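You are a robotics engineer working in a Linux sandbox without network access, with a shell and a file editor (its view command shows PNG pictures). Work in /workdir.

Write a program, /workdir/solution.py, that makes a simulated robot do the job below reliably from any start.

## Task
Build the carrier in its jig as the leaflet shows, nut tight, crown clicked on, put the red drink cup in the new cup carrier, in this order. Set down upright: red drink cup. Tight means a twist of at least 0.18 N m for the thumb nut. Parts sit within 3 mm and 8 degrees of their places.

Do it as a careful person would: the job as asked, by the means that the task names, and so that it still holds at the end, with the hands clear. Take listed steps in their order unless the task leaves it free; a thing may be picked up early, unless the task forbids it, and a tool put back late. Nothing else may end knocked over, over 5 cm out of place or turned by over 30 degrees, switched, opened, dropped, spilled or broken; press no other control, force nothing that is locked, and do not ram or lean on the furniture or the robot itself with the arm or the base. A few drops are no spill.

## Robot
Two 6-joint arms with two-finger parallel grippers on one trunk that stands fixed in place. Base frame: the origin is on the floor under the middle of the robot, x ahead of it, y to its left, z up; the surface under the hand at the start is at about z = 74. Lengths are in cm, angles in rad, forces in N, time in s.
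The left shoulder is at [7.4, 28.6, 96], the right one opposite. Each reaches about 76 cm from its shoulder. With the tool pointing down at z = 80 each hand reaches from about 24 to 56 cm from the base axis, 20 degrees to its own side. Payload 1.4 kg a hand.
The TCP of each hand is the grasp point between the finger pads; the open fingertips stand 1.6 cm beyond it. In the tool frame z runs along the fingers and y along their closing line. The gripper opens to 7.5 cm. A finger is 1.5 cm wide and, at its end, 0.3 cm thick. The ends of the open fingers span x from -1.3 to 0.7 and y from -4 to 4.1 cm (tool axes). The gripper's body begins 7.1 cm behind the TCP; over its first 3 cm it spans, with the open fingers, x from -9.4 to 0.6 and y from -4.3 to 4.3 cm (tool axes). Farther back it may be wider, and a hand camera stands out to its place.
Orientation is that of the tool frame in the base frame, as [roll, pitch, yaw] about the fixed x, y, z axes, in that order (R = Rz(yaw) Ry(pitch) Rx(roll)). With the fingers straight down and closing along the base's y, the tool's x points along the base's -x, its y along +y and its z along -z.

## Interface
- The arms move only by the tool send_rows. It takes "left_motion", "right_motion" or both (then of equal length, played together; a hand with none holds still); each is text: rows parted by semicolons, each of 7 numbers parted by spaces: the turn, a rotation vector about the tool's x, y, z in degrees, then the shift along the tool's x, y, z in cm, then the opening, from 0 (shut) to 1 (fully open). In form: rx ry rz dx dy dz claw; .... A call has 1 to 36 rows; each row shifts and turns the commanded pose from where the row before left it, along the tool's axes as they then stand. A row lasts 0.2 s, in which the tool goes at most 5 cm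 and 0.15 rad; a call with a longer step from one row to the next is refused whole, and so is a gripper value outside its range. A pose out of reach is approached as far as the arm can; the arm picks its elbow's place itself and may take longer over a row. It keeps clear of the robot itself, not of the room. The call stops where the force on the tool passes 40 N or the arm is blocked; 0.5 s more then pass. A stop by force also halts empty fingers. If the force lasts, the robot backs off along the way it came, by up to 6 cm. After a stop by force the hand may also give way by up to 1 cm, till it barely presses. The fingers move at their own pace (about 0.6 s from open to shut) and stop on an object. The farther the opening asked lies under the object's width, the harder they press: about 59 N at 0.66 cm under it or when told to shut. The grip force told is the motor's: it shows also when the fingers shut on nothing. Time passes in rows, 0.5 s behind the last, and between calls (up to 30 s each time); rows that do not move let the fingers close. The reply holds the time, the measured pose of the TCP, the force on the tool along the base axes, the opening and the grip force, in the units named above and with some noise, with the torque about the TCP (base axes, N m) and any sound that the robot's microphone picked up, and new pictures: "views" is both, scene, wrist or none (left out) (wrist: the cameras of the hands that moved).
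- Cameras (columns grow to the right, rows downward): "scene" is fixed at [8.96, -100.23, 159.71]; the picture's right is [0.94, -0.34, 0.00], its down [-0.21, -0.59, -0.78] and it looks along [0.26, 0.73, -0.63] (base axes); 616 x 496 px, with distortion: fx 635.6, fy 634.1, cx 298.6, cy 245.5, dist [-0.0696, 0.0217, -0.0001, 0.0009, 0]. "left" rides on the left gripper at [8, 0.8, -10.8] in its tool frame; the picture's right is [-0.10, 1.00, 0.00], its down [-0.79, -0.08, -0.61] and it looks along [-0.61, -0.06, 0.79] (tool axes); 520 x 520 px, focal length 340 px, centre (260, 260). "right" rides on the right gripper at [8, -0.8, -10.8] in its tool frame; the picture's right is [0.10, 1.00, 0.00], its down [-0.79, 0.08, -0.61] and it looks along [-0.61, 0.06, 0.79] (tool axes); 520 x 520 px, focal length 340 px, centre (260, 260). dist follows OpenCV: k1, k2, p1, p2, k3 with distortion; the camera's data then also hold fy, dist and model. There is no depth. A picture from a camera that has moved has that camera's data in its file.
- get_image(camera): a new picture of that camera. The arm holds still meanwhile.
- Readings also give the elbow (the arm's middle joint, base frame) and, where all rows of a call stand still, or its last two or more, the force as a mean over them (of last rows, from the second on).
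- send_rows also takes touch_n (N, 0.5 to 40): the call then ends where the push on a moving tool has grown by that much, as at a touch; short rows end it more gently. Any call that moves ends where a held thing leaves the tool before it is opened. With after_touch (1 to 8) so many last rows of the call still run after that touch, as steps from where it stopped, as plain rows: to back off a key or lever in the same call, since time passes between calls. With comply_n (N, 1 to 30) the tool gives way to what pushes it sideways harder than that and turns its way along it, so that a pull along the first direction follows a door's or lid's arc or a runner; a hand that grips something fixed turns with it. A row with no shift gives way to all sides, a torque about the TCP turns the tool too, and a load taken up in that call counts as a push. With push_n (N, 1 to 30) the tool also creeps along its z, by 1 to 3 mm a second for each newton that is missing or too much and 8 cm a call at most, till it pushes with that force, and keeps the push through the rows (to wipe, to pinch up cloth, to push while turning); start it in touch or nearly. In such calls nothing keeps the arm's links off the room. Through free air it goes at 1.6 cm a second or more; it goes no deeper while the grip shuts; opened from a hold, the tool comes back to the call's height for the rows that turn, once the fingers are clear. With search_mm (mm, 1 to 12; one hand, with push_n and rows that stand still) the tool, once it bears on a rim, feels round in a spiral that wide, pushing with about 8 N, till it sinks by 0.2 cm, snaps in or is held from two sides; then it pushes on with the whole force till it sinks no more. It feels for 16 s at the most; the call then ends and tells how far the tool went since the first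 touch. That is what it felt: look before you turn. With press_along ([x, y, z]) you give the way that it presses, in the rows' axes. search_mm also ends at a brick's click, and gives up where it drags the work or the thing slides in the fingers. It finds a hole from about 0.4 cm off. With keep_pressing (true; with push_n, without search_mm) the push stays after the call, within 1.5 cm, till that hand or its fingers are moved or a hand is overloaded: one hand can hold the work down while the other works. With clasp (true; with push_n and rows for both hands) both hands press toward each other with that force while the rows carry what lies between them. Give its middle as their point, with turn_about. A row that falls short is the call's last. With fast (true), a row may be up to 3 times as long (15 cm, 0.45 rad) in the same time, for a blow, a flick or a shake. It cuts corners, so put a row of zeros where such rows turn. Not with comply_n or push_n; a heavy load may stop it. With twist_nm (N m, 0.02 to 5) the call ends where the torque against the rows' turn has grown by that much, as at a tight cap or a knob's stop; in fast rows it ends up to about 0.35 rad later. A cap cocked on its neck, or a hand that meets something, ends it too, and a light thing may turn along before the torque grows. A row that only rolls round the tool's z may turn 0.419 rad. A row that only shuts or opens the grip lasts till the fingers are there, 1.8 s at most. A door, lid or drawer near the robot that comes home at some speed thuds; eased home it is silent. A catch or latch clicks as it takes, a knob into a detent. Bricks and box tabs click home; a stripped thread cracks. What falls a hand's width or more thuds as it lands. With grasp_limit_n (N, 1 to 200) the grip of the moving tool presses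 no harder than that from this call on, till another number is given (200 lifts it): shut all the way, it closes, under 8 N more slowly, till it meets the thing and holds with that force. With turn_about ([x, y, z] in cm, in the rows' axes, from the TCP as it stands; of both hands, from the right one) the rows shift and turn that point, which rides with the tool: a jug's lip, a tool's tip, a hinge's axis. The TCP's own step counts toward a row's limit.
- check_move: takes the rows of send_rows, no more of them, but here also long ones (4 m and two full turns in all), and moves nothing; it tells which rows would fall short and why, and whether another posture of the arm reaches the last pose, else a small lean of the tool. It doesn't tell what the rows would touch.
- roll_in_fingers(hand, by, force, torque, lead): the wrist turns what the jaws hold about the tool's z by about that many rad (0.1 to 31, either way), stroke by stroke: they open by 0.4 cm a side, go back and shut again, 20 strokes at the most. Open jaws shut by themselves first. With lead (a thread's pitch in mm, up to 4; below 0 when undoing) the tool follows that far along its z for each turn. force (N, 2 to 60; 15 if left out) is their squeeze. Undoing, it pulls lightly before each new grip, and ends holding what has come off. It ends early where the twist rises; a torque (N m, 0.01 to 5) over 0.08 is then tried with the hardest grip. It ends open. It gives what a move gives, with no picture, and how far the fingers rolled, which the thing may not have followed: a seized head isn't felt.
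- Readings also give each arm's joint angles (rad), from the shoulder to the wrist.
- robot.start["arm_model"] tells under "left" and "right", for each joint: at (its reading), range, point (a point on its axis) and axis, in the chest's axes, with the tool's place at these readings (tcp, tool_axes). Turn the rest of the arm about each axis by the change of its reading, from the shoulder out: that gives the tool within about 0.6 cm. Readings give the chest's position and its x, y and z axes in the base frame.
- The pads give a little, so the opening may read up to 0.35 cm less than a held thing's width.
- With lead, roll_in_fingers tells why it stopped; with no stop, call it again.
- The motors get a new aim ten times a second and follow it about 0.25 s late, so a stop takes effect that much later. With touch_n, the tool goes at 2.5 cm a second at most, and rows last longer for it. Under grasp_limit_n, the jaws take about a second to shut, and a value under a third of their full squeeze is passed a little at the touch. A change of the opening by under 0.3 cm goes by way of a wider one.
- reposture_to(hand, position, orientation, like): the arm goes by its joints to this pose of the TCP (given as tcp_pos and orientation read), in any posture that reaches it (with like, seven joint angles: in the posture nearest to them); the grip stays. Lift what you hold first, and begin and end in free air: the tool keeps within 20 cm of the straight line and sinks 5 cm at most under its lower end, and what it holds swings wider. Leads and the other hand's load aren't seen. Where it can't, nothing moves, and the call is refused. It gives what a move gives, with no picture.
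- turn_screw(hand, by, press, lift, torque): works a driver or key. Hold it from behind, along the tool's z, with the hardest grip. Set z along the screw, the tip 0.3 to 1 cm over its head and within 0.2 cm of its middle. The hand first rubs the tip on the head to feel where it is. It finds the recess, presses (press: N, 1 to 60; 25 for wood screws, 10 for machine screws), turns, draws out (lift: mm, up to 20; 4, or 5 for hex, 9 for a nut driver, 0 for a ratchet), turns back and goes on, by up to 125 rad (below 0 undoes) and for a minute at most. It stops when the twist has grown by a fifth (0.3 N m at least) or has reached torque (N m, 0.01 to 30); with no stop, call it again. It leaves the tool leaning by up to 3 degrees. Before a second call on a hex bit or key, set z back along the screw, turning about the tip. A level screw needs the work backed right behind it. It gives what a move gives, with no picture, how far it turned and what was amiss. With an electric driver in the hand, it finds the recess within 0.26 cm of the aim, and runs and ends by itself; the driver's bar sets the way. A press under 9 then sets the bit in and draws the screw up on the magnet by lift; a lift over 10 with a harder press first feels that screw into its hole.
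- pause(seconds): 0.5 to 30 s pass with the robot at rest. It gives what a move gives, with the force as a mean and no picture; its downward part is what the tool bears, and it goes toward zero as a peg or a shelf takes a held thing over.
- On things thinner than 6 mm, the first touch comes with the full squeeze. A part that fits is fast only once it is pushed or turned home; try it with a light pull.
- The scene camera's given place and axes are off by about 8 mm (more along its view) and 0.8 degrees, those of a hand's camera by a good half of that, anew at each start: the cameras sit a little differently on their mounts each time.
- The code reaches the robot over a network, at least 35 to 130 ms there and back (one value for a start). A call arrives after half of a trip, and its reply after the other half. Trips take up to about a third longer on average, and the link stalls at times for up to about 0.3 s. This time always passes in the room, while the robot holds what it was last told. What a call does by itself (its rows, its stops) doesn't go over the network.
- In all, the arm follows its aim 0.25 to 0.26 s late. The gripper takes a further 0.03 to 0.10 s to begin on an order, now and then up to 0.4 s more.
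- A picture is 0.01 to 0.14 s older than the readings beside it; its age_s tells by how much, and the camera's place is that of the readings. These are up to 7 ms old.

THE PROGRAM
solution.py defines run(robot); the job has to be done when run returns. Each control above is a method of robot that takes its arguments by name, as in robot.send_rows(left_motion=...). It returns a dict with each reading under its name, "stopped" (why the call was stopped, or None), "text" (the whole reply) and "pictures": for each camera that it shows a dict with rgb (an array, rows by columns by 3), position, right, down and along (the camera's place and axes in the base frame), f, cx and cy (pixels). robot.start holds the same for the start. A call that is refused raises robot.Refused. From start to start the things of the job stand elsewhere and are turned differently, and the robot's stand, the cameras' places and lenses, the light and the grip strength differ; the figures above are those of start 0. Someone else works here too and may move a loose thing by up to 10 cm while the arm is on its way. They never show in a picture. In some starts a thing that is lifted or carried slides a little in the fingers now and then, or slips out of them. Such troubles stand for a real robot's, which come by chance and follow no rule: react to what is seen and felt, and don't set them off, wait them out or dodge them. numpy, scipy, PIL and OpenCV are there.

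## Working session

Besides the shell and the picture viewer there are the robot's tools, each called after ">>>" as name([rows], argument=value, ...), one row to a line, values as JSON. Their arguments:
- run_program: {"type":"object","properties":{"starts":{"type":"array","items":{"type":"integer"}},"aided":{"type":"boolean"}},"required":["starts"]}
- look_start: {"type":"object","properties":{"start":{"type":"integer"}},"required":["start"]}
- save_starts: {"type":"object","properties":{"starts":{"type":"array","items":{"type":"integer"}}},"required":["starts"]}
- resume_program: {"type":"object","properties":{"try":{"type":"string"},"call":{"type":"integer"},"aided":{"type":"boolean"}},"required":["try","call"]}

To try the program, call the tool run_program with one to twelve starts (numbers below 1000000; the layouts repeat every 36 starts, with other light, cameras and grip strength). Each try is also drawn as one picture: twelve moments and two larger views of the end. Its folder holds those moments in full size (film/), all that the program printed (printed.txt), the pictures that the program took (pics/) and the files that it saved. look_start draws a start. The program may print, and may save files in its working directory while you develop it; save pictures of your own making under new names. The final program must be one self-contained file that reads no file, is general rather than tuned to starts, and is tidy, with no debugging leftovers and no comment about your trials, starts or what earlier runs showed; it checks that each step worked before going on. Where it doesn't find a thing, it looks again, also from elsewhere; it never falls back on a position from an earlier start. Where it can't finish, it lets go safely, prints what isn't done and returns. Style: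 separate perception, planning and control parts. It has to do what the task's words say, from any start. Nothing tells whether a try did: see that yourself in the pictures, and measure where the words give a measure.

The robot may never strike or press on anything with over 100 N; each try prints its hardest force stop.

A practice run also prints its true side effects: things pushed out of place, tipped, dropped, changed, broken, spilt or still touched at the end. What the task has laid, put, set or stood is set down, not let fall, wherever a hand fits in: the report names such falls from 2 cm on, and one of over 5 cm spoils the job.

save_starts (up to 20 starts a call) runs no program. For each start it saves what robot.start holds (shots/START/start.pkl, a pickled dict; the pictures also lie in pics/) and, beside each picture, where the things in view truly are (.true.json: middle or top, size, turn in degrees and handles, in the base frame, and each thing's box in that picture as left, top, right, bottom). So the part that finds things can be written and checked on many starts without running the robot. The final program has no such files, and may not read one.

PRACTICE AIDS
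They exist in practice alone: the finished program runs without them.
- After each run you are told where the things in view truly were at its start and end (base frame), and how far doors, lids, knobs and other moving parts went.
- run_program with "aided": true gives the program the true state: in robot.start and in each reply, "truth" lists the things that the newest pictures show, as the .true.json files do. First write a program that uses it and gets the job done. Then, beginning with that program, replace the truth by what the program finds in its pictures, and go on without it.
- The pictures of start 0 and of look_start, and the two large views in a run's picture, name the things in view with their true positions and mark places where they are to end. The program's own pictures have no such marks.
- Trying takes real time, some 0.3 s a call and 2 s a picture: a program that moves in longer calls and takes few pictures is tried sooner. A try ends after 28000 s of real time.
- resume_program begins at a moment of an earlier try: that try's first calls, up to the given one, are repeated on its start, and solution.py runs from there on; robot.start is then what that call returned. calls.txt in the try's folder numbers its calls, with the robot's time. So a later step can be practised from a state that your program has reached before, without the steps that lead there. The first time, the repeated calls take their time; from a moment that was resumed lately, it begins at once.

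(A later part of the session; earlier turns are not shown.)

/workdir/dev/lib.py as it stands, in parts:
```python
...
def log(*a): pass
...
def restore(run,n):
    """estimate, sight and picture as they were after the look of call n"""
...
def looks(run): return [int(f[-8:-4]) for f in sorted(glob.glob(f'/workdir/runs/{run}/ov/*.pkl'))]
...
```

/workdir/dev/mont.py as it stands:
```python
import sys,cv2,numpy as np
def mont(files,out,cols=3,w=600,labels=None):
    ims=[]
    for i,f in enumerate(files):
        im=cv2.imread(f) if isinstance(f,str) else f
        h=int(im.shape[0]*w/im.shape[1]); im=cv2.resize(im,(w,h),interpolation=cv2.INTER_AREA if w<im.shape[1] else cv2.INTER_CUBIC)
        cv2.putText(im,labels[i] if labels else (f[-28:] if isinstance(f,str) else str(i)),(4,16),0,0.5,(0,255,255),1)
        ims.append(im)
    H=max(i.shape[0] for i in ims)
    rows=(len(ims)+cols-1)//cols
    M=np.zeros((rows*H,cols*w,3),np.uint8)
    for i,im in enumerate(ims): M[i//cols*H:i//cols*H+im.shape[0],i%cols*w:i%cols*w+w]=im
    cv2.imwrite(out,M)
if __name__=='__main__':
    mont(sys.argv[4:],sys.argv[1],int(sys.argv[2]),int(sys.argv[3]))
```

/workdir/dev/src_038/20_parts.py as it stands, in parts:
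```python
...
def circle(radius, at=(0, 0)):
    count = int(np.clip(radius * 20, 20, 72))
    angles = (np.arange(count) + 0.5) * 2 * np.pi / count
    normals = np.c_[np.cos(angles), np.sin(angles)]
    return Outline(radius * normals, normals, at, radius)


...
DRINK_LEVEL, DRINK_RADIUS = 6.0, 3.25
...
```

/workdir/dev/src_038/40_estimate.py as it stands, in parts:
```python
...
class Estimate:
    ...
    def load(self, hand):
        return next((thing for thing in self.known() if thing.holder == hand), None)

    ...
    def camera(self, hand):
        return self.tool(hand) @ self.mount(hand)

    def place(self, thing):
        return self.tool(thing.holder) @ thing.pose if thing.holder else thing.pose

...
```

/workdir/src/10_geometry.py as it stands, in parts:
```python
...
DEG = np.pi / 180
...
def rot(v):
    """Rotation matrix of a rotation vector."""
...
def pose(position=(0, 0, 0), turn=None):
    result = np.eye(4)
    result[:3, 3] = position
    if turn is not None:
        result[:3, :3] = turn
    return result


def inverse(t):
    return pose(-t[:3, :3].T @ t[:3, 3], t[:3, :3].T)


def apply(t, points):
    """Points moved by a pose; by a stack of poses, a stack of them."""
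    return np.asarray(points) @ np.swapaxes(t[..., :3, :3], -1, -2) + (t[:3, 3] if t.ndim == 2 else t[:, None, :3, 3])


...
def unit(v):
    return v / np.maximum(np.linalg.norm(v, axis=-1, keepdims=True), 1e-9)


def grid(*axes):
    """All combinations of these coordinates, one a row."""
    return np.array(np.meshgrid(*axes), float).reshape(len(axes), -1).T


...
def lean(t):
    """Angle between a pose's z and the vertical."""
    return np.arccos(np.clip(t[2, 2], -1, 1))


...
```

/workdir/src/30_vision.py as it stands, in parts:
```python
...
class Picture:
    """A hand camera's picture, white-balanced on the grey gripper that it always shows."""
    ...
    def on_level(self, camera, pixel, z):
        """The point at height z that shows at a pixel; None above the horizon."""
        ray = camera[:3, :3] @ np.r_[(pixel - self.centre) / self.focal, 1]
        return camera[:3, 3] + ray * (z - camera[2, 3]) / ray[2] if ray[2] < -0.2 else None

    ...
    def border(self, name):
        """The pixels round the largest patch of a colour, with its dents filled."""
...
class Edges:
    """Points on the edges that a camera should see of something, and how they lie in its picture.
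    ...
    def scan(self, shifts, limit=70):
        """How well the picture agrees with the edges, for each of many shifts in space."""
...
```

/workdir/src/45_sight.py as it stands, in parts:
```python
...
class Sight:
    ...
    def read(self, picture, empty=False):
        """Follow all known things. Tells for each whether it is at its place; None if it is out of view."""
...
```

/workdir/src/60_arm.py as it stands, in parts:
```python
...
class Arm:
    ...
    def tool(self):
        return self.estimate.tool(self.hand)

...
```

View /workdir/dev/m1.png

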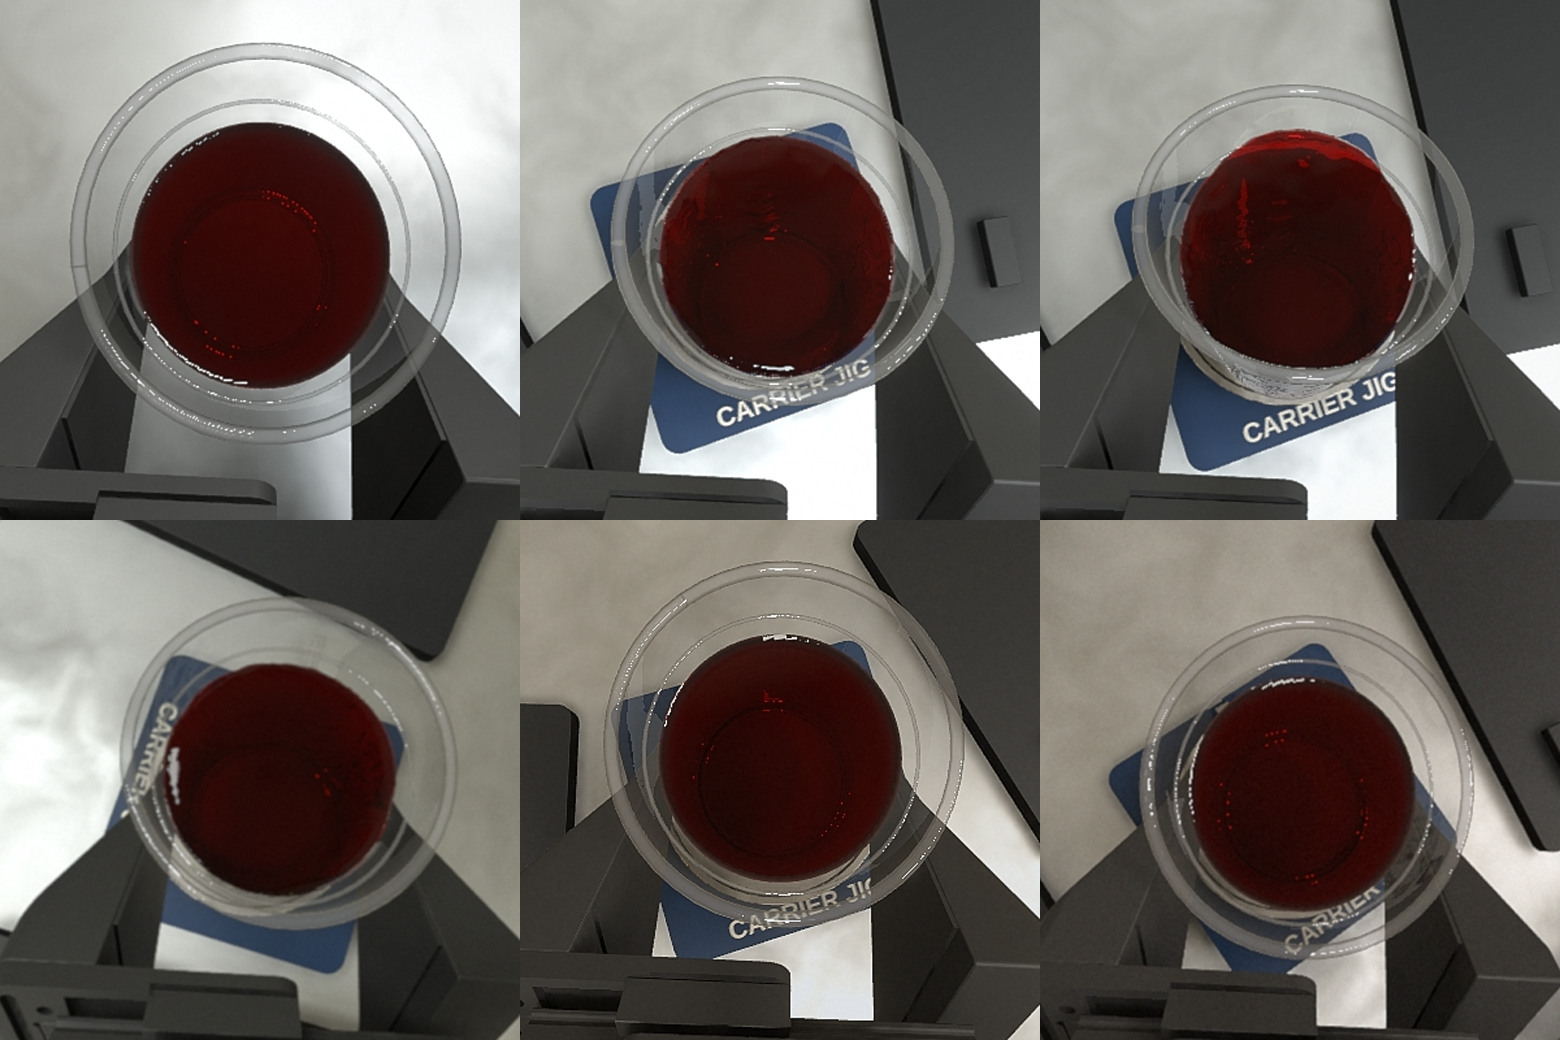

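```bash
cd /workdir && cat > dev/t_rim.py <<'E'
exec(open('/workdir/dev/lib.py').read())
import os,re
from multiprocessing import Pool
def rimscan(pic,camera,place,axis,R=4.13,radii=(4.13,)):
    middle=apply(place,DRINK_LEVEL*Z); turns=np.arange(-24,25,1.5)*DEG
    sight=unit(middle-camera[:3,3])
    sh=grid(np.linspace(-.1,.1,3),np.linspace(-.1,.1,3),np.arange(-.6,.61,.15)); sh=sh*[1,1,0]+sh[:,2:]*sight
    cont=[]
    for r in radii:
        c=circle(r); cont.append((np.c_[c.points,np.full(len(c.points),8.1)],np.c_[-c.normals[:,1],c.normals[:,0],np.zeros(len(c.points))],np.c_[c.normals,np.zeros(len(c.points))],'any',1.0))
    sc=np.array([Edges(pic,camera,cont,pose(middle,rot(t*axis))@pose(-middle)@place,masked=False).scan(sh,150) for t in turns])
    return turns,sc,sh
def job(a):
    run,n=a
    E,S,pic,d=restore(run,n); cup=E['cup']
    if cup.holder!=pic.hand: return
    tr=[x for x in d['truth'] if x['name']=='red drink cup']
    if not tr: return
    P=E.place(cup); ax=E.tool(pic.hand)[:3,1]; out=f"{run} {n} true {tr[0]['tilt']} est {lean(P)/DEG:.0f}"
    for radii in ((4.13,),(4.13,3.8)):
        turns,sc,sh=rimscan(pic,E.camera(pic.hand),P,ax,radii=radii); m=sc.max(1); b=m.argmax()
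        other=m[abs(turns-turns[b])>5*DEG].max()
        out+=f" | {turns[b]/DEG:5.1f} -> {lean(pose(turn=rot(turns[b]*ax))@P)/DEG:4.1f} s {m[b]:.2f} o {other:.2f} z0 {m[16]:.2f} {sh[sc[b].argmax()]}"
    return out
if __name__=='__main__':
    todo=[]
    for run in sorted(glob.glob('/workdir/runs/035_*'))+sorted(glob.glob('/workdir/runs/034_*')):
        run=os.path.basename(run); ck=glob.glob(f'/workdir/runs/{run}/ck_*[0-9]_cup.pkl')
        if ck:
            n0=int(re.search(r'ck_(\d+)',ck[0])[1]); L=[n for n in looks(run) if n>n0+8]
            todo+=[(run,n) for n in L[-8:-2:2]]
    with Pool(4) as p:
        for o in p.imap(job,todo,3):
            if o: print(o)
E
time timeout 400 python3 dev/t_rim.py 2>&1 | cut -c1-170
```

```text
035_start32 1017 true 0 est 0 |   3.0 ->  3.2 s 0.56 o 0.56 z0 0.55 [-0.11 -0.13 -0.15] |  15.0 -> 15.2 s 0.57 o 0.52 z0 0.51 [-0.01 -0.13 -0.15]
035_start32 1022 true 2 est 2 |  -6.0 ->  7.7 s 0.60 o 0.58 z0 0.54 [ 0.12 -0.12 -0.15] |  -6.0 ->  7.7 s 0.57 o 0.53 z0 0.52 [ 0.12 -0.12 -0.15]
035_start32 1026 true 2 est 1 |   0.0 ->  1.2 s 0.59 o 0.59 z0 0.59 [ 0.14 -0.14 -0.3 ] |  -6.0 ->  7.1 s 0.56 o 0.53 z0 0.53 [ 0.12 -0.12 -0.15]
035_start72 635 true 0 est 0 |   0.0 ->  0.3 s 0.65 o 0.59 z0 0.65 [-0.14 -0.14 -0.29] |  -1.5 ->  1.2 s 0.56 o 0.53 z0 0.54 [-0.04 -0.14 -0.29]
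035_start72 640 true 2 est 2 |  -1.5 ->  2.9 s 0.61 o 0.55 z0 0.58 [ 0.   -0.16 -0.29] |  -6.0 ->  7.1 s 0.56 o 0.53 z0 0.53 [ 0.1  -0.13 -0.15]
035_start72 644 true 1 est 1 |  -3.0 ->  3.7 s 0.60 o 0.56 z0 0.55 [ 0.1  -0.13 -0.15] |  -3.0 ->  3.7 s 0.57 o 0.55 z0 0.54 [ 0.1  -0.13 -0.15]
035_start73 709 true 0 est 0 |  -1.5 ->  1.4 s 0.70 o 0.62 z0 0.68 [-0.11 -0.13 -0.15] |  15.0 -> 15.1 s 0.62 o 0.60 z0 0.52 [-0.01 -0.13 -0.15]
035_start73 714 true 2 est 2 |   3.0 ->  2.4 s 0.66 o 0.66 z0 0.64 [ 0.13 -0.14 -0.29] |  -9.0 -> 10.5 s 0.58 o 0.57 z0 0.56 [ 0.13 -0.14 -0.29]
035_start73 718 true 1 est 1 |   4.5 ->  3.3 s 0.61 o 0.60 z0 0.60 [ 0.04 -0.14 -0.3 ] |  -6.0 ->  7.2 s 0.56 o 0.55 z0 0.55 [ 0.14 -0.14 -0.3 ]
035_start74 686 true 0 est 0 |   3.0 ->  3.4 s 0.70 o 0.67 z0 0.61 [-0.1   0.19 -0.44] |   9.0 ->  9.4 s 0.56 o 0.55 z0 0.54 [-0.1   0.19 -0.44]
035_start74 691 true 3 est 2 |   0.0 ->  2.3 s 0.66 o 0.63 z0 0.66 [-0.07  0.16 -0.44] |  -1.5 ->  3.7 s 0.59 o 0.57 z0 0.58 [ 0.02  0.14 -0.3 ]
035_start74 695 true 2 est 1 |  -3.0 ->  4.0 s 0.66 o 0.60 z0 0.65 [-0.08  0.17 -0.44] |  -9.0 ->  9.9 s 0.61 o 0.59 z0 0.57 [ 0.01  0.12 -0.15]
035_start76 772 true 0 est 0 |  12.0 -> 12.4 s 0.62 o 0.62 z0 0.58 [-0.1  -0.13 -0.15] |  15.0 -> 15.4 s 0.61 o 0.57 z0 0.54 [-0.  -0.1 -0. ]
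035_start76 777 true 2 est 3 |   6.0 ->  4.6 s 0.65 o 0.64 z0 0.64 [ 0.02 -0.12 -0.15] |   0.0 ->  2.5 s 0.61 o 0.59 z0 0.61 [ 0.14 -0.14 -0.29]
035_start76 781 true 1 est 1 |  13.5 -> 12.2 s 0.66 o 0.63 z0 0.60 [ 0.15 -0.13 -0.29] |   4.5 ->  3.2 s 0.59 o 0.59 z0 0.58 [ 0.02 -0.02 -0.15]
035_start78 716 true 0 est 0 |  -3.0 ->  2.7 s 0.71 o 0.68 z0 0.68 [-0.12 -0.13 -0.15] |  -3.0 ->  2.7 s 0.67 o 0.60 z0 0.57 [-0.12 -0.13 -0.15]
035_start78 721 true 4 est 2 |  10.5 ->  9.5 s 0.61 o 0.59 z0 0.57 [ 0.15 -0.12 -0.59] |   1.5 ->  1.9 s 0.61 o 0.61 z0 0.59 [ 0.15 -0.12 -0.59]
035_start78 725 true 2 est 1 |  18.0 -> 17.4 s 0.63 o 0.61 z0 0.58 [ 0.17 -0.21 -0.59] |  -6.0 ->  6.6 s 0.61 o 0.57 z0 0.56 [ 0.17 -0.11 -0.59]
035_start81 659 true 0 est 1 |  -1.5 ->  1.6 s 0.68 o 0.61 z0 0.66 [-0.   -0.13 -0.15] |   7.5 ->  7.5 s 0.63 o 0.58 z0 0.56 [-0.   -0.03 -0.15]
035_start81 664 true 1 est 2 |  -1.5 ->  3.2 s 0.68 o 0.62 z0 0.66 [ 0.11 -0.13 -0.15] |  -1.5 ->  3.2 s 0.61 o 0.59 z0 0.61 [ 0.11 -0.13 -0.15]
035_start81 668 true 1 est 1 |  -6.0 ->  6.6 s 0.61 o 0.61 z0 0.59 [ 0.11 -0.13 -0.15] |   6.0 ->  5.6 s 0.61 o 0.58 z0 0.58 [ 0.01 -0.03 -0.15]
035_start82 756 true 0 est 0 |   9.0 ->  9.3 s 0.68 o 0.63 z0 0.59 [-0.01 -0.12 -0.15] |   9.0 ->  9.3 s 0.61 o 0.56 z0 0.52 [-0.01 -0.12 -0.15]
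035_start82 761 true 1 est 1 |  -3.0 ->  4.3 s 0.61 o 0.59 z0 0.58 [ 0.01 -0.14 -0.3 ] |  -3.0 ->  4.3 s 0.57 o 0.55 z0 0.55 [ 0.11 -0.12 -0.15]
035_start82 765 true 1 est 1 |  -1.5 ->  2.8 s 0.60 o 0.57 z0 0.57 [ 0.11 -0.12 -0.15] |  -6.0 ->  7.3 s 0.57 o 0.54 z0 0.53 [ 0.11 -0.14 -0.3 ]
035_start83 727 true 0 est 1 |   1.5 ->  2.2 s 0.63 o 0.58 z0 0.62 [ 0.14  0.13 -0.3 ] |  -4.5 ->  3.9 s 0.57 o 0.54 z0 0.56 [ 0.14  0.03 -0.3 ]
035_start83 732 true 3 est 2 |   1.5 ->  1.1 s 0.63 o 0.62 z0 0.60 [-0.1   0.15 -0.45] |  -7.5 ->  9.0 s 0.58 o 0.56 z0 0.55 [ 0.    0.12 -0.15]
035_start83 736 true 3 est 2 |  -1.5 ->  3.1 s 0.65 o 0.62 z0 0.65 [-0.09  0.15 -0.45] |  -7.5 ->  9.1 s 0.58 o 0.57 z0 0.53 [ 0.    0.12 -0.15]
035_start85 640 true 0 est 0 |  -3.0 ->  2.8 s 0.62 o 0.59 z0 0.61 [ 0.12  0.12 -0.15] |  -1.5 ->  1.3 s 0.58 o 0.57 z0 0.53 [ 0.12  0.12 -0.15]
035_start85 645 true 6 est 3 |  -3.0 ->  5.7 s 0.64 o 0.59 z0 0.62 [ 0.01  0.15 -0.3 ] |  -3.0 ->  5.7 s 0.61 o 0.55 z0 0.60 [ 0.01  0.15 -0.3 ]
035_start85 649 true 4 est 1 |   0.0 ->  1.0 s 0.64 o 0.62 z0 0.64 [ 0.02  0.16 -0.29] |  -3.0 ->  3.9 s 0.60 o 0.60 z0 0.60 [ 0.01  0.03 -0.15]
035_start86 665 true 0 est 0 |   0.0 ->  0.5 s 0.68 o 0.58 z0 0.68 [ 0.01 -0.16 -0.29] |  -4.5 ->  4.4 s 0.60 o 0.53 z0 0.51 [ 0.   -0.13 -0.15]
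035_start86 670 true 3 est 3 |  -1.5 ->  4.0 s 0.59 o 0.55 z0 0.55 [ 0.12 -0.12 -0.15] |  -4.5 ->  7.0 s 0.59 o 0.50 z0 0.53 [ 0.13 -0.04 -0.3 ]
035_start86 674 true 1 est 1 |  -3.0 ->  3.8 s 0.56 o 0.55 z0 0.52 [ 0.14 -0.13 -0.3 ] |  -1.5 ->  2.3 s 0.54 o 0.52 z0 0.52 [ 0.12 -0.12 -0.15]
035_start87 863 true 3 est 3 |   1.5 ->  2.4 s 0.67 o 0.61 z0 0.65 [ 0.18  0.04 -0.59] |   7.5 ->  6.1 s 0.53 o 0.52 z0 0.50 [0.08 0.09 0.15]
035_start87 868 true 10 est 2 |  -3.0 ->  4.4 s 0.58 o 0.56 z0 0.49 [-0.08  0.2  -0.59] |  -9.0 -> 10.3 s 0.55 o 0.50 z0 0.47 [ 0.   0.1 -0. ]
035_start87 876 true 9 est 0 |  -1.5 ->  1.6 s 0.61 o 0.59 z0 0.57 [-0.08  0.16 -0.29] |  -7.5 ->  7.6 s 0.59 o 0.54 z0 0.53 [ 0.01  0.13 -0.15]
034_start24 814 true 0 est 0 |  -3.0 ->  2.9 s 0.66 o 0.65 z0 0.61 [-0.1  -0.13 -0.15] |  15.0 -> 15.1 s 0.60 o 0.59 z0 0.56 [-0.   -0.13 -0.15]
034_start24 819 true 3 est 3 |   0.0 ->  3.0 s 0.62 o 0.60 z0 0.62 [ 0.12 -0.12 -0.15] |  -3.0 ->  5.5 s 0.58 o 0.57 z0 0.56 [ 0.1 -0.1 -0. ]
034_start24 823 true 2 est 2 |  -1.5 ->  3.1 s 0.61 o 0.58 z0 0.60 [ 0.14 -0.14 -0.29] |  -1.5 ->  3.1 s 0.58 o 0.58 z0 0.54 [ 0.14 -0.14 -0.29]
034_start39 986 true 0 est 0 | -18.0 -> 17.7 s 0.60 o 0.59 z0 0.59 [-0.12  0.16 -0.29] |   3.0 ->  3.3 s 0.54 o 0.54 z0 0.52 [ 0.09  0.03 -0.15]
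034_start39 991 true 3 est 2 |   1.5 ->  1.7 s 0.58 o 0.55 z0 0.58 [-0.11  0.15 -0.3 ] | -18.0 -> 19.8 s 0.54 o 0.53 z0 0.51 [-0.   0.1 -0. ]
034_start39 995 true 2 est 1 |  -9.0 ->  9.8 s 0.59 o 0.58 z0 0.56 [-0.11 -0.01 -0.44] |  10.5 ->  9.7 s 0.56 o 0.56 z0 0.51 [-0.11  0.16 -0.29]
034_start43 900 true 0 est 1 |  -1.5 ->  1.1 s 0.64 o 0.61 z0 0.61 [-0.11 -0.12 -0.15] |  12.0 -> 12.5 s 0.53 o 0.50 z0 0.48 [-0.01 -0.12 -0.15]
034_start43 905 true 3 est 2 |  -1.5 ->  3.5 s 0.63 o 0.58 z0 0.62 [ 0.11 -0.12 -0.15] |  -7.5 ->  9.2 s 0.54 o 0.53 z0 0.52 [ 0.11 -0.02 -0.15]
034_start43 909 true 1 est 1 |  -9.0 ->  9.9 s 0.57 o 0.54 z0 0.53 [ 0.11 -0.11 -0.15] |  -7.5 ->  8.4 s 0.56 o 0.52 z0 0.51 [ 0.11 -0.01 -0.15]
034_start44 853 true 0 est 1 |   6.0 ->  6.1 s 0.70 o 0.65 z0 0.60 [ 0.   -0.14 -0.15] |   1.5 ->  1.8 s 0.62 o 0.61 z0 0.61 [ 0.  -0.1 -0. ]
034_start44 857 true 3 est 2 |   7.5 ->  6.1 s 0.68 o 0.65 z0 0.61 [ 0.   -0.13 -0.15] |   3.0 ->  2.2 s 0.64 o 0.62 z0 0.61 [ 0.1  -0.13 -0.15]
034_start44 861 true 1 est 1 |   7.5 ->  7.0 s 0.69 o 0.67 z0 0.58 [ 0.01 -0.13 -0.15] |   4.5 ->  4.0 s 0.63 o 0.59 z0 0.56 [ 0.11 -0.13 -0.15]
034_start48 723 true 0 est 1 |   0.0 ->  0.5 s 0.66 o 0.61 z0 0.66 [-0.12 -0.12 -0.15] |   0.0 ->  0.5 s 0.58 o 0.53 z0 0.58 [-0.12 -0.12 -0.15]
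034_start48 728 true 2 est 2 |  -1.5 ->  3.2 s 0.64 o 0.60 z0 0.62 [ 0.12 -0.12 -0.15] |  -1.5 ->  3.2 s 0.60 o 0.57 z0 0.56 [ 0.12 -0.12 -0.15]
034_start48 732 true 2 est 1 |   0.0 ->  1.3 s 0.62 o 0.59 z0 0.62 [ 0.13 -0.13 -0.3 ] |  -3.0 ->  4.3 s 0.58 o 0.54 z0 0.57 [ 0.13 -0.13 -0.3 ]
034_start5 684 true 0 est 0 |  -3.0 ->  3.0 s 0.62 o 0.59 z0 0.61 [-0.1 -0.1 -0. ] |  16.5 -> 16.5 s 0.58 o 0.51 z0 0.46 [-0.  -0.1 -0. ]
034_start5 689 true 2 est 2 |  -7.5 ->  9.1 s 0.64 o 0.63 z0 0.62 [ 0.1 -0.1 -0. ] |  -9.0 -> 10.6 s 0.60 o 0.60 z0 0.58 [ 0.1 -0.1 -0. ]
034_start5 693 true 2 est 2 |   0.0 ->  2.2 s 0.64 o 0.61 z0 0.64 [ 0.13 -0.14 -0.3 ] |  -6.0 ->  7.9 s 0.60 o 0.58 z0 0.58 [ 0.12 -0.12 -0.15]
034_start53 779 true 0 est 0 |  -4.5 ->  4.4 s 0.63 o 0.56 z0 0.56 [-0.1  -0.13 -0.15] |  -6.0 ->  5.9 s 0.56 o 0.55 z0 0.49 [-0.1  -0.13 -0.15]
034_start53 784 true 2 est 2 |   3.0 ->  1.8 s 0.61 o 0.58 z0 0.58 [ 0.14 -0.15 -0.45] |  -6.0 ->  7.7 s 0.58 o 0.53 z0 0.52 [ 0.11 -0.02 -0.15]
034_start53 788 true 1 est 1 |  -7.5 ->  8.7 s 0.59 o 0.57 z0 0.56 [ 0.12 -0.11 -0.15] |  -7.5 ->  8.7 s 0.55 o 0.51 z0 0.51 [ 0.12 -0.11 -0.15]
034_start57 885 true 0 est 1 |  -3.0 ->  2.7 s 0.66 o 0.62 z0 0.64 [ 0.   0.1 -0. ] |  -4.5 ->  4.2 s 0.58 o 0.57 z0 0.55 [0.08 0.08 0.15]
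034_start57 890 true 2 est 2 |   4.5 ->  3.5 s 0.70 o 0.67 z0 0.68 [-0.   0.1 -0. ] |   6.0 ->  4.9 s 0.64 o 0.59 z0 0.58 [-0.   0.1 -0. ]
034_start57 894 true 1 est 1 |   4.5 ->  4.2 s 0.72 o 0.64 z0 0.60 [ 0.   0.1 -0. ] |   6.0 ->  5.7 s 0.63 o 0.58 z0 0.58 [ 0.   0.1 -0. ]
034_start61 669 true 0 est 0 |  -3.0 ->  2.6 s 0.66 o 0.62 z0 0.61 [ 0.12  0.12 -0.15] |  10.5 -> 10.9 s 0.56 o 0.56 z0 0.52 [ 0.12  0.12 -0.15]
034_start61 674 true 3 est 2 |  -1.5 ->  3.2 s 0.67 o 0.62 z0 0.66 [-0.1   0.14 -0.3 ] |   7.5 ->  6.3 s 0.61 o 0.57 z0 0.56 [-0.    0.12 -0.15]
034_start61 678 true 2 est 1 |  -3.0 ->  3.4 s 0.63 o 0.61 z0 0.62 [-0.1   0.15 -0.3 ] |   4.5 ->  4.1 s 0.59 o 0.57 z0 0.54 [-0.    0.12 -0.15]
034_start66 816 true 0 est 1 |   4.5 ->  4.5 s 0.62 o 0.61 z0 0.55 [ 0.13 -0.21 -0.59] |   4.5 ->  4.5 s 0.52 o 0.51 z0 0.47 [ 0.1 -0.1 -0. ]
034_start66 820 true 3 est 2 |  -1.5 ->  3.1 s 0.67 o 0.65 z0 0.64 [ 0.1 -0.1 -0. ] |  -1.5 ->  3.1 s 0.56 o 0.52 z0 0.54 [ 0.1 -0.1 -0. ]
034_start66 824 true 3 est 1 | -13.5 -> 14.1 s 0.61 o 0.60 z0 0.58 [ 0.01  0.08 -0.15] | -12.0 -> 12.6 s 0.55 o 0.55 z0 0.50 [ 0.1 -0.  -0. ]
034_start69 808 true 0 est 1 |   6.0 ->  5.8 s 0.65 o 0.63 z0 0.62 [ 0.01  0.17 -0.29] |   6.0 ->  5.8 s 0.60 o 0.56 z0 0.56 [ 0.01  0.17 -0.29]
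034_start69 812 true 2 est 2 |  13.5 -> 12.2 s 0.66 o 0.65 z0 0.59 [ 0.    0.13 -0.15] |   7.5 ->  6.2 s 0.61 o 0.58 z0 0.57 [ 0.1   0.13 -0.15]
034_start69 816 true 1 est 1 |   9.0 ->  8.4 s 0.65 o 0.62 z0 0.58 [ 0.01  0.14 -0.15] |   7.5 ->  6.9 s 0.58 o 0.57 z0 0.55 [ 0.01  0.14 -0.15]
real	0m18.825s
user	0m31.691s
sys	0m4.614s
```

```bash
cd /workdir && cat > dev/t_drift.py <<'E'
exec(open('/workdir/dev/lib.py').read())
import os,re
for run in sorted(glob.glob('/workdir/runs/03[345]_*')):
    run=os.path.basename(run); ck=glob.glob(f'/workdir/runs/{run}/ck_*[0-9]_cup.pkl')
    if not ck: continue
    n0=int(re.search(r'ck_(\d+)',ck[0])[1]); ref=None; out=''
    tl={int(l.split()[0]):re.search(r' t(\d+) est',l)[1] for l in open(f'/workdir/runs/{run}/log.txt') if 'cup true' in l}
    for n in looks(run):
        if n<=n0: continue
        t=pickle.load(open(f'/workdir/runs/{run}/ov/{n:04d}.pkl','rb'))['thing cup']
        if not t['holder']: ref=None; continue
        m=apply(t['pose'],DRINK_LEVEL*Z)
        if ref is None: ref=m; out+=' |'
        else: out+=f" {np.linalg.norm(m-ref)*10:.1f}(t{tl.get(n)})"
    print(run,out)
E
python3 dev/t_drift.py
```

```text
033_start23  | 0.2(t2) 0.3(t2) | 0.4(t2) 0.8(t2) 1.1(t1) 1.3(t0) 1.3(t0)
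033_start28  | 0.3(t1) 0.6(t4) 0.6(t3) 0.7(t2) 0.7(t1)
033_start34  | 0.3(t1) 0.3(t5) 0.7(t4) 0.9(t4) 1.1(t3)
034_start24  | 0.3(t2) 0.5(t3) 0.7(t1) 0.8(t2) 0.9(t1)
034_start39  | 0.5(t1) 0.8(t3) 1.0(t2) 1.1(t2) 1.1(t1)
034_start43  | 0.3(t0) 0.5(t3) 0.7(t1) 0.8(t1) 0.9(t1)
034_start44  | 0.2(t1) 0.4(t2) | 0.2(t3) 0.3(t3) 0.4(t1) 0.5(t1) 0.5(t1)
034_start48  | 0.4(t0) 0.6(t2) 0.8(t2) 0.9(t2) 1.0(t0)
034_start5  | 0.3(t1) 0.5(t2) 0.7(t1) 0.8(t2) 0.9(t0)
034_start53  | 0.3(t1) 0.5(t2) 0.7(t2) 0.8(t1) 0.8(t0)
034_start57  | 0.4(t1) 0.8(t2) 1.0(t1) 1.2(t1) 1.4(t1)
034_start61  | 0.2(t0) 0.3(t3) 0.3(t2) 0.4(t2) 0.4(t1)
034_start66  | 0.1(t1) 0.2(t3) | 0.3(t3) 0.7(t3) 1.0(t3) 1.2(t3) 1.4(t3)
034_start69  | 0.2(t1) 0.4(t3) | 0.2(t2) 0.3(t2) 0.4(t1) 0.5(t1) 0.7(t1)
035_start32  | 0.2(t1) 0.3(t2) 0.4(t1) 0.4(t2) 0.5(t0)
035_start72  | 0.3(t1) 0.5(t2) 0.6(t1) 0.7(t1) 0.8(t0)
035_start73  | 0.3(t0) 0.5(t2) 0.6(t1) 0.7(t1) 0.8(t0)
035_start74  | 0.3(t0) 0.4(t3) 0.5(t3) 0.5(t2) 0.6(t1)
035_start76  | 0.3(t0) 0.5(t2) 0.7(t1) 0.9(t1) 1.0(t0)
035_start78  | 0.3(t1) 0.8(t4) 1.4(t2) 1.9(t2) 2.3(t1)
035_start81  | 0.2(t3) 0.4(t1) 0.6(t0) 0.7(t1) 0.7(t1)
035_start82  | 0.2(t0) 0.4(t1) 0.5(t1) 0.6(t1) 0.6(t0)
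035_start83  | 0.3(t0) 0.4(t3) 0.5(t3) 0.6(t3) 0.6(t2)
035_start85  | 0.3(t2) 0.3(t6) 0.6(t4) 1.0(t4) 1.2(t2)
035_start86  | 0.3(t3) 0.5(t3) 0.6(t2) 0.8(t1) 0.8(t1)
035_start87  | 0.3(t3) 0.7(t10) 1.2(t10) 1.5(t10) 1.8(t9)
```

```bash
cd /workdir && cat > dev/t_drift.py <<'E'
exec(open('/workdir/dev/lib.py').read())
import os,re,json
from multiprocessing import Pool
def raw(pic,camera,z):
    pts=np.array([pic.on_level(camera,p,z) for p in pic.border('drink')])[:,:2]
    c=np.linalg.lstsq(np.c_[2*pts,np.ones(len(pts))],(pts**2).sum(1),rcond=None)[0][:2]; r=np.linalg.norm(pts-c,axis=1); eye=camera[:3,3]
    return apply(inverse(camera),eye+(np.r_[c,z]-eye)*DRINK_RADIUS/r.mean()), r.std()/r.mean()
def one(run):
    ck=glob.glob(f'/workdir/runs/{run}/ck_*[0-9]_cup.pkl')
    if not ck: return ''
    n0=int(re.search(r'ck_(\d+)',ck[0])[1]); ref=None; out=''
    tl={int(l.split()[0]):re.search(r' t(\d+) est',l)[1] for l in open(f'/workdir/runs/{run}/log.txt') if 'cup true' in l}
    for n in looks(run):
        if n<=n0: continue
        t=pickle.load(open(f'/workdir/runs/{run}/ov/{n:04d}.pkl','rb'))['thing cup']
        if not t['holder']: ref=None; continue
        E,S,pic,d=restore(run,n); cam=E.camera(pic.hand)
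        m,s=raw(pic,cam,cam[2,3]-13)
        if ref is None: ref=m; w=pic.width; out+=f' || w{w}'
        else: e=(m-ref)*10; out+=f" [{e[1]:.0f} {e[2]:.0f} w{(pic.width-w)*10:.1f} s{s*100:.1f} t{tl.get(n)}]"
    return run+out
if __name__=='__main__':
    with Pool(4) as p:
        for o in p.imap(one,[os.path.basename(r) for r in sorted(glob.glob('/workdir/runs/03[45]_*'))]): print(o)
    ref=None
    for n in (726,728,731,732,734,736,748,750,756,764,782,804):
        f=f'/workdir/runs/038_start135/pics/{n}_right'; j=json.load(open(f+'.json')); j['rgb']=cv2.imread(f+'.png')[...,::-1]
        cam=pose(j['position'],np.array([j['right'],j['down'],j['along']]).T); m,s=raw(Picture(j,'right',6.5),cam,cam[2,3]-13)
        ref=m if ref is None else ref; print(n,(m-ref)*10,round(s*100,1),end='; ')
E
python3 dev/t_drift.py
```

```text
034_start24 || w6.46 [-0 0 w0.0 s1.3 t2] [0 0 w0.0 s1.2 t3] [0 0 w0.0 s0.8 t1] [0 1 w0.0 s0.9 t2] [0 0 w0.0 s0.9 t1]

034_start39 || w6.5 [0 -0 w0.0 s0.9 t1] [0 0 w0.0 s0.8 t3] [0 1 w0.0 s1.5 t2] [0 1 w0.0 s1.5 t2] [-0 1 w0.0 s1.6 t1]
034_start43 || w6.46 [0 0 w0.0 s1.3 t0] [0 0 w0.0 s1.4 t3] [0 0 w0.0 s1.0 t1] [0 0 w0.0 s1.1 t1] [0 0 w0.0 s1.0 t1]
034_start44 || w6.59 [0 -0 w0.0 s1.5 t1] [0 -1 w0.0 s0.9 t2] || w6.53 [0 0 w0.0 s1.8 t3] [0 0 w0.0 s1.3 t3] [0 0 w0.0 s1.4 t1] [0 0 w0.0 s1.5 t1] [0 0 w0.0 s1.6 t1]
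034_start48 || w6.54 [0 -0 w0.0 s1.2 t0] [0 0 w0.0 s1.2 t2] [0 0 w0.0 s0.8 t2] [0 0 w0.0 s0.8 t2] [0 0 w0.0 s0.9 t0]
034_start5 || w6.5 [-0 -0 w0.0 s1.2 t1] [0 -0 w0.0 s1.3 t2] [0 0 w0.0 s0.9 t1] [0 0 w0.0 s0.9 t2] [0 0 w0.0 s0.8 t0]
034_start53 || w6.51 [0 0 w0.0 s1.4 t1] [0 -0 w0.0 s1.4 t2] [0 0 w0.0 s1.0 t2] [0 0 w0.0 s1.0 t1] [0 0 w0.0 s1.0 t0]
034_start57 || w6.49 [0 -0 w0.0 s1.3 t1] [0 0 w0.0 s1.3 t2] [0 1 w0.0 s1.6 t1] [0 1 w0.0 s1.7 t1] [-0 1 w0.0 s1.6 t1]
034_start61 || w6.45 [0 -0 w0.0 s1.6 t0] [-0 0 w0.0 s1.9 t3] [-0 0 w0.0 s1.7 t2] [-0 0 w0.0 s1.7 t2] [-0 0 w0.0 s1.8 t1]
034_start66 || w6.34 [-0 0 w0.0 s1.6 t1] [-0 -0 w0.0 s1.4 t3] || w6.56 [0 0 w0.0 s1.8 t3] [1 -1 w-0.2 s1.3 t3] [1 -1 w-0.2 s1.4 t3] [1 -1 w-0.2 s1.4 t3] [1 -1 w-0.2 s1.5 t3]
034_start69 || w6.49 [-0 -0 w0.0 s1.3 t1] [0 -0 w0.0 s1.1 t3] || w6.49 [0 0 w-0.3 s1.3 t2] [0 0 w-0.3 s1.2 t2] [0 1 w-0.3 s1.0 t1] [0 1 w-0.3 s1.0 t1] [0 0 w-0.3 s1.2 t1]
035_start32 || w6.55 [-0 0 w0.0 s1.3 t1] [-0 0 w0.0 s1.3 t2] [0 0 w0.0 s1.0 t1] [0 0 w0.0 s1.1 t2] [0 0 w0.0 s1.2 t0]
035_start72 || w6.55 [0 -0 w0.0 s1.4 t1] [0 -0 w0.0 s1.6 t2] [0 0 w0.0 s1.5 t1] [0 -0 w0.0 s1.5 t1] [0 -0 w0.0 s1.5 t0]
035_start73 || w6.51 [-0 1 w-0.7 s1.4 t0] [0 1 w-0.7 s1.4 t2] [0 2 w-0.7 s1.1 t1] [0 1 w-0.7 s1.2 t1] [0 1 w-0.7 s1.2 t0]
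035_start74 || w6.44 [-0 0 w0.0 s1.4 t0] [0 0 w0.0 s1.6 t3] [-0 0 w0.0 s1.6 t3] [-0 1 w0.0 s1.8 t2] [-0 1 w0.0 s1.8 t1]
035_start76 || w6.59 [0 0 w0.0 s1.5 t0] [0 -0 w0.0 s1.4 t2] [0 0 w0.0 s1.0 t1] [0 0 w0.0 s0.9 t1] [0 0 w0.0 s0.9 t0]
035_start78 || w6.56 [0 0 w0.0 s1.4 t1] [-0 6 w1.2 s1.3 t4] [-0 6 w1.2 s0.9 t2] [-0 6 w1.2 s0.9 t2] [-0 6 w1.4 s1.0 t1]
035_start81 || w6.5 [-0 0 w0.0 s1.4 t3] [0 -0 w0.0 s1.2 t1] [0 0 w0.0 s1.0 t0] [0 0 w0.0 s1.0 t1] [0 0 w0.0 s1.0 t1]
035_start82 || w6.43 [0 -0 w0.0 s1.5 t0] [0 -0 w0.0 s1.6 t1] [0 -0 w0.0 s1.5 t1] [0 -0 w0.0 s1.5 t1] [0 -0 w0.0 s1.3 t0]
035_start83 || w6.41 [0 0 w0.0 s1.7 t0] [-0 -0 w0.0 s2.0 t3] [-0 0 w0.0 s2.1 t3] [-0 0 w0.0 s2.1 t3] [-0 0 w0.0 s2.1 t2]
035_start85 || w6.58 [-0 0 w-0.2 s1.2 t2] [-2 2 w-1.4 s1.7 t6] [-2 2 w-1.4 s1.6 t4] [-2 2 w-1.4 s1.6 t4] [-2 2 w-1.4 s1.9 t2]
035_start86 || w6.55 [-0 0 w0.0 s1.6 t3] [0 0 w0.0 s1.4 t3] [0 0 w0.0 s1.1 t2] [0 0 w0.0 s1.1 t1] [0 0 w0.0 s1.1 t1]
035_start87 || w6.48 [-0 0 w0.0 s1.2 t3] [-3 0 w-0.9 s1.0 t10] [-3 -1 w-0.9 s1.0 t10] [-3 0 w-0.9 s1.0 t10] [-3 -0 w-0.9 s0.8 t9]
726 [0. 0. 0.] 1.3; 728 [-0.06  0.09 -0.03] 1.4; 731 [-1.17  0.18 10.07] 1.1; 732 [-1.16  0.06  9.69] 1.2; 734 [-1.19  0.16  9.95] 1.1; 736 [-1.18  0.16 10.31] 1.3; 748 [-1.03  0.05 11.4 ] 1.2; 750 [-1.23 -0.12 10.43] 1.4; 756 [-1.02 -0.08 10.71] 1.1; 764 [-1.13 -0.38 10.97] 1.6; 782 [-1.03 -0.86 10.37] 2.0; 804 [-0.96 -1.5   9.59] 2.4; 
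```

```bash
cd /workdir; ls; cmp solution.py dev/final_038.py && echo same; wc -l src/*; ls -d */ | head -60
```

```text
dev
log.txt
pics
runs
shots
solution.py
src
start0
same
   204 src/10_geometry.py
   247 src/20_parts.py
   251 src/30_vision.py
   197 src/40_estimate.py
   391 src/45_sight.py
   358 src/50_plan.py
   246 src/60_arm.py
   493 src/70_job.py
  2387 total
dev/
pics/
runs/
shots/
src/
start0/
```

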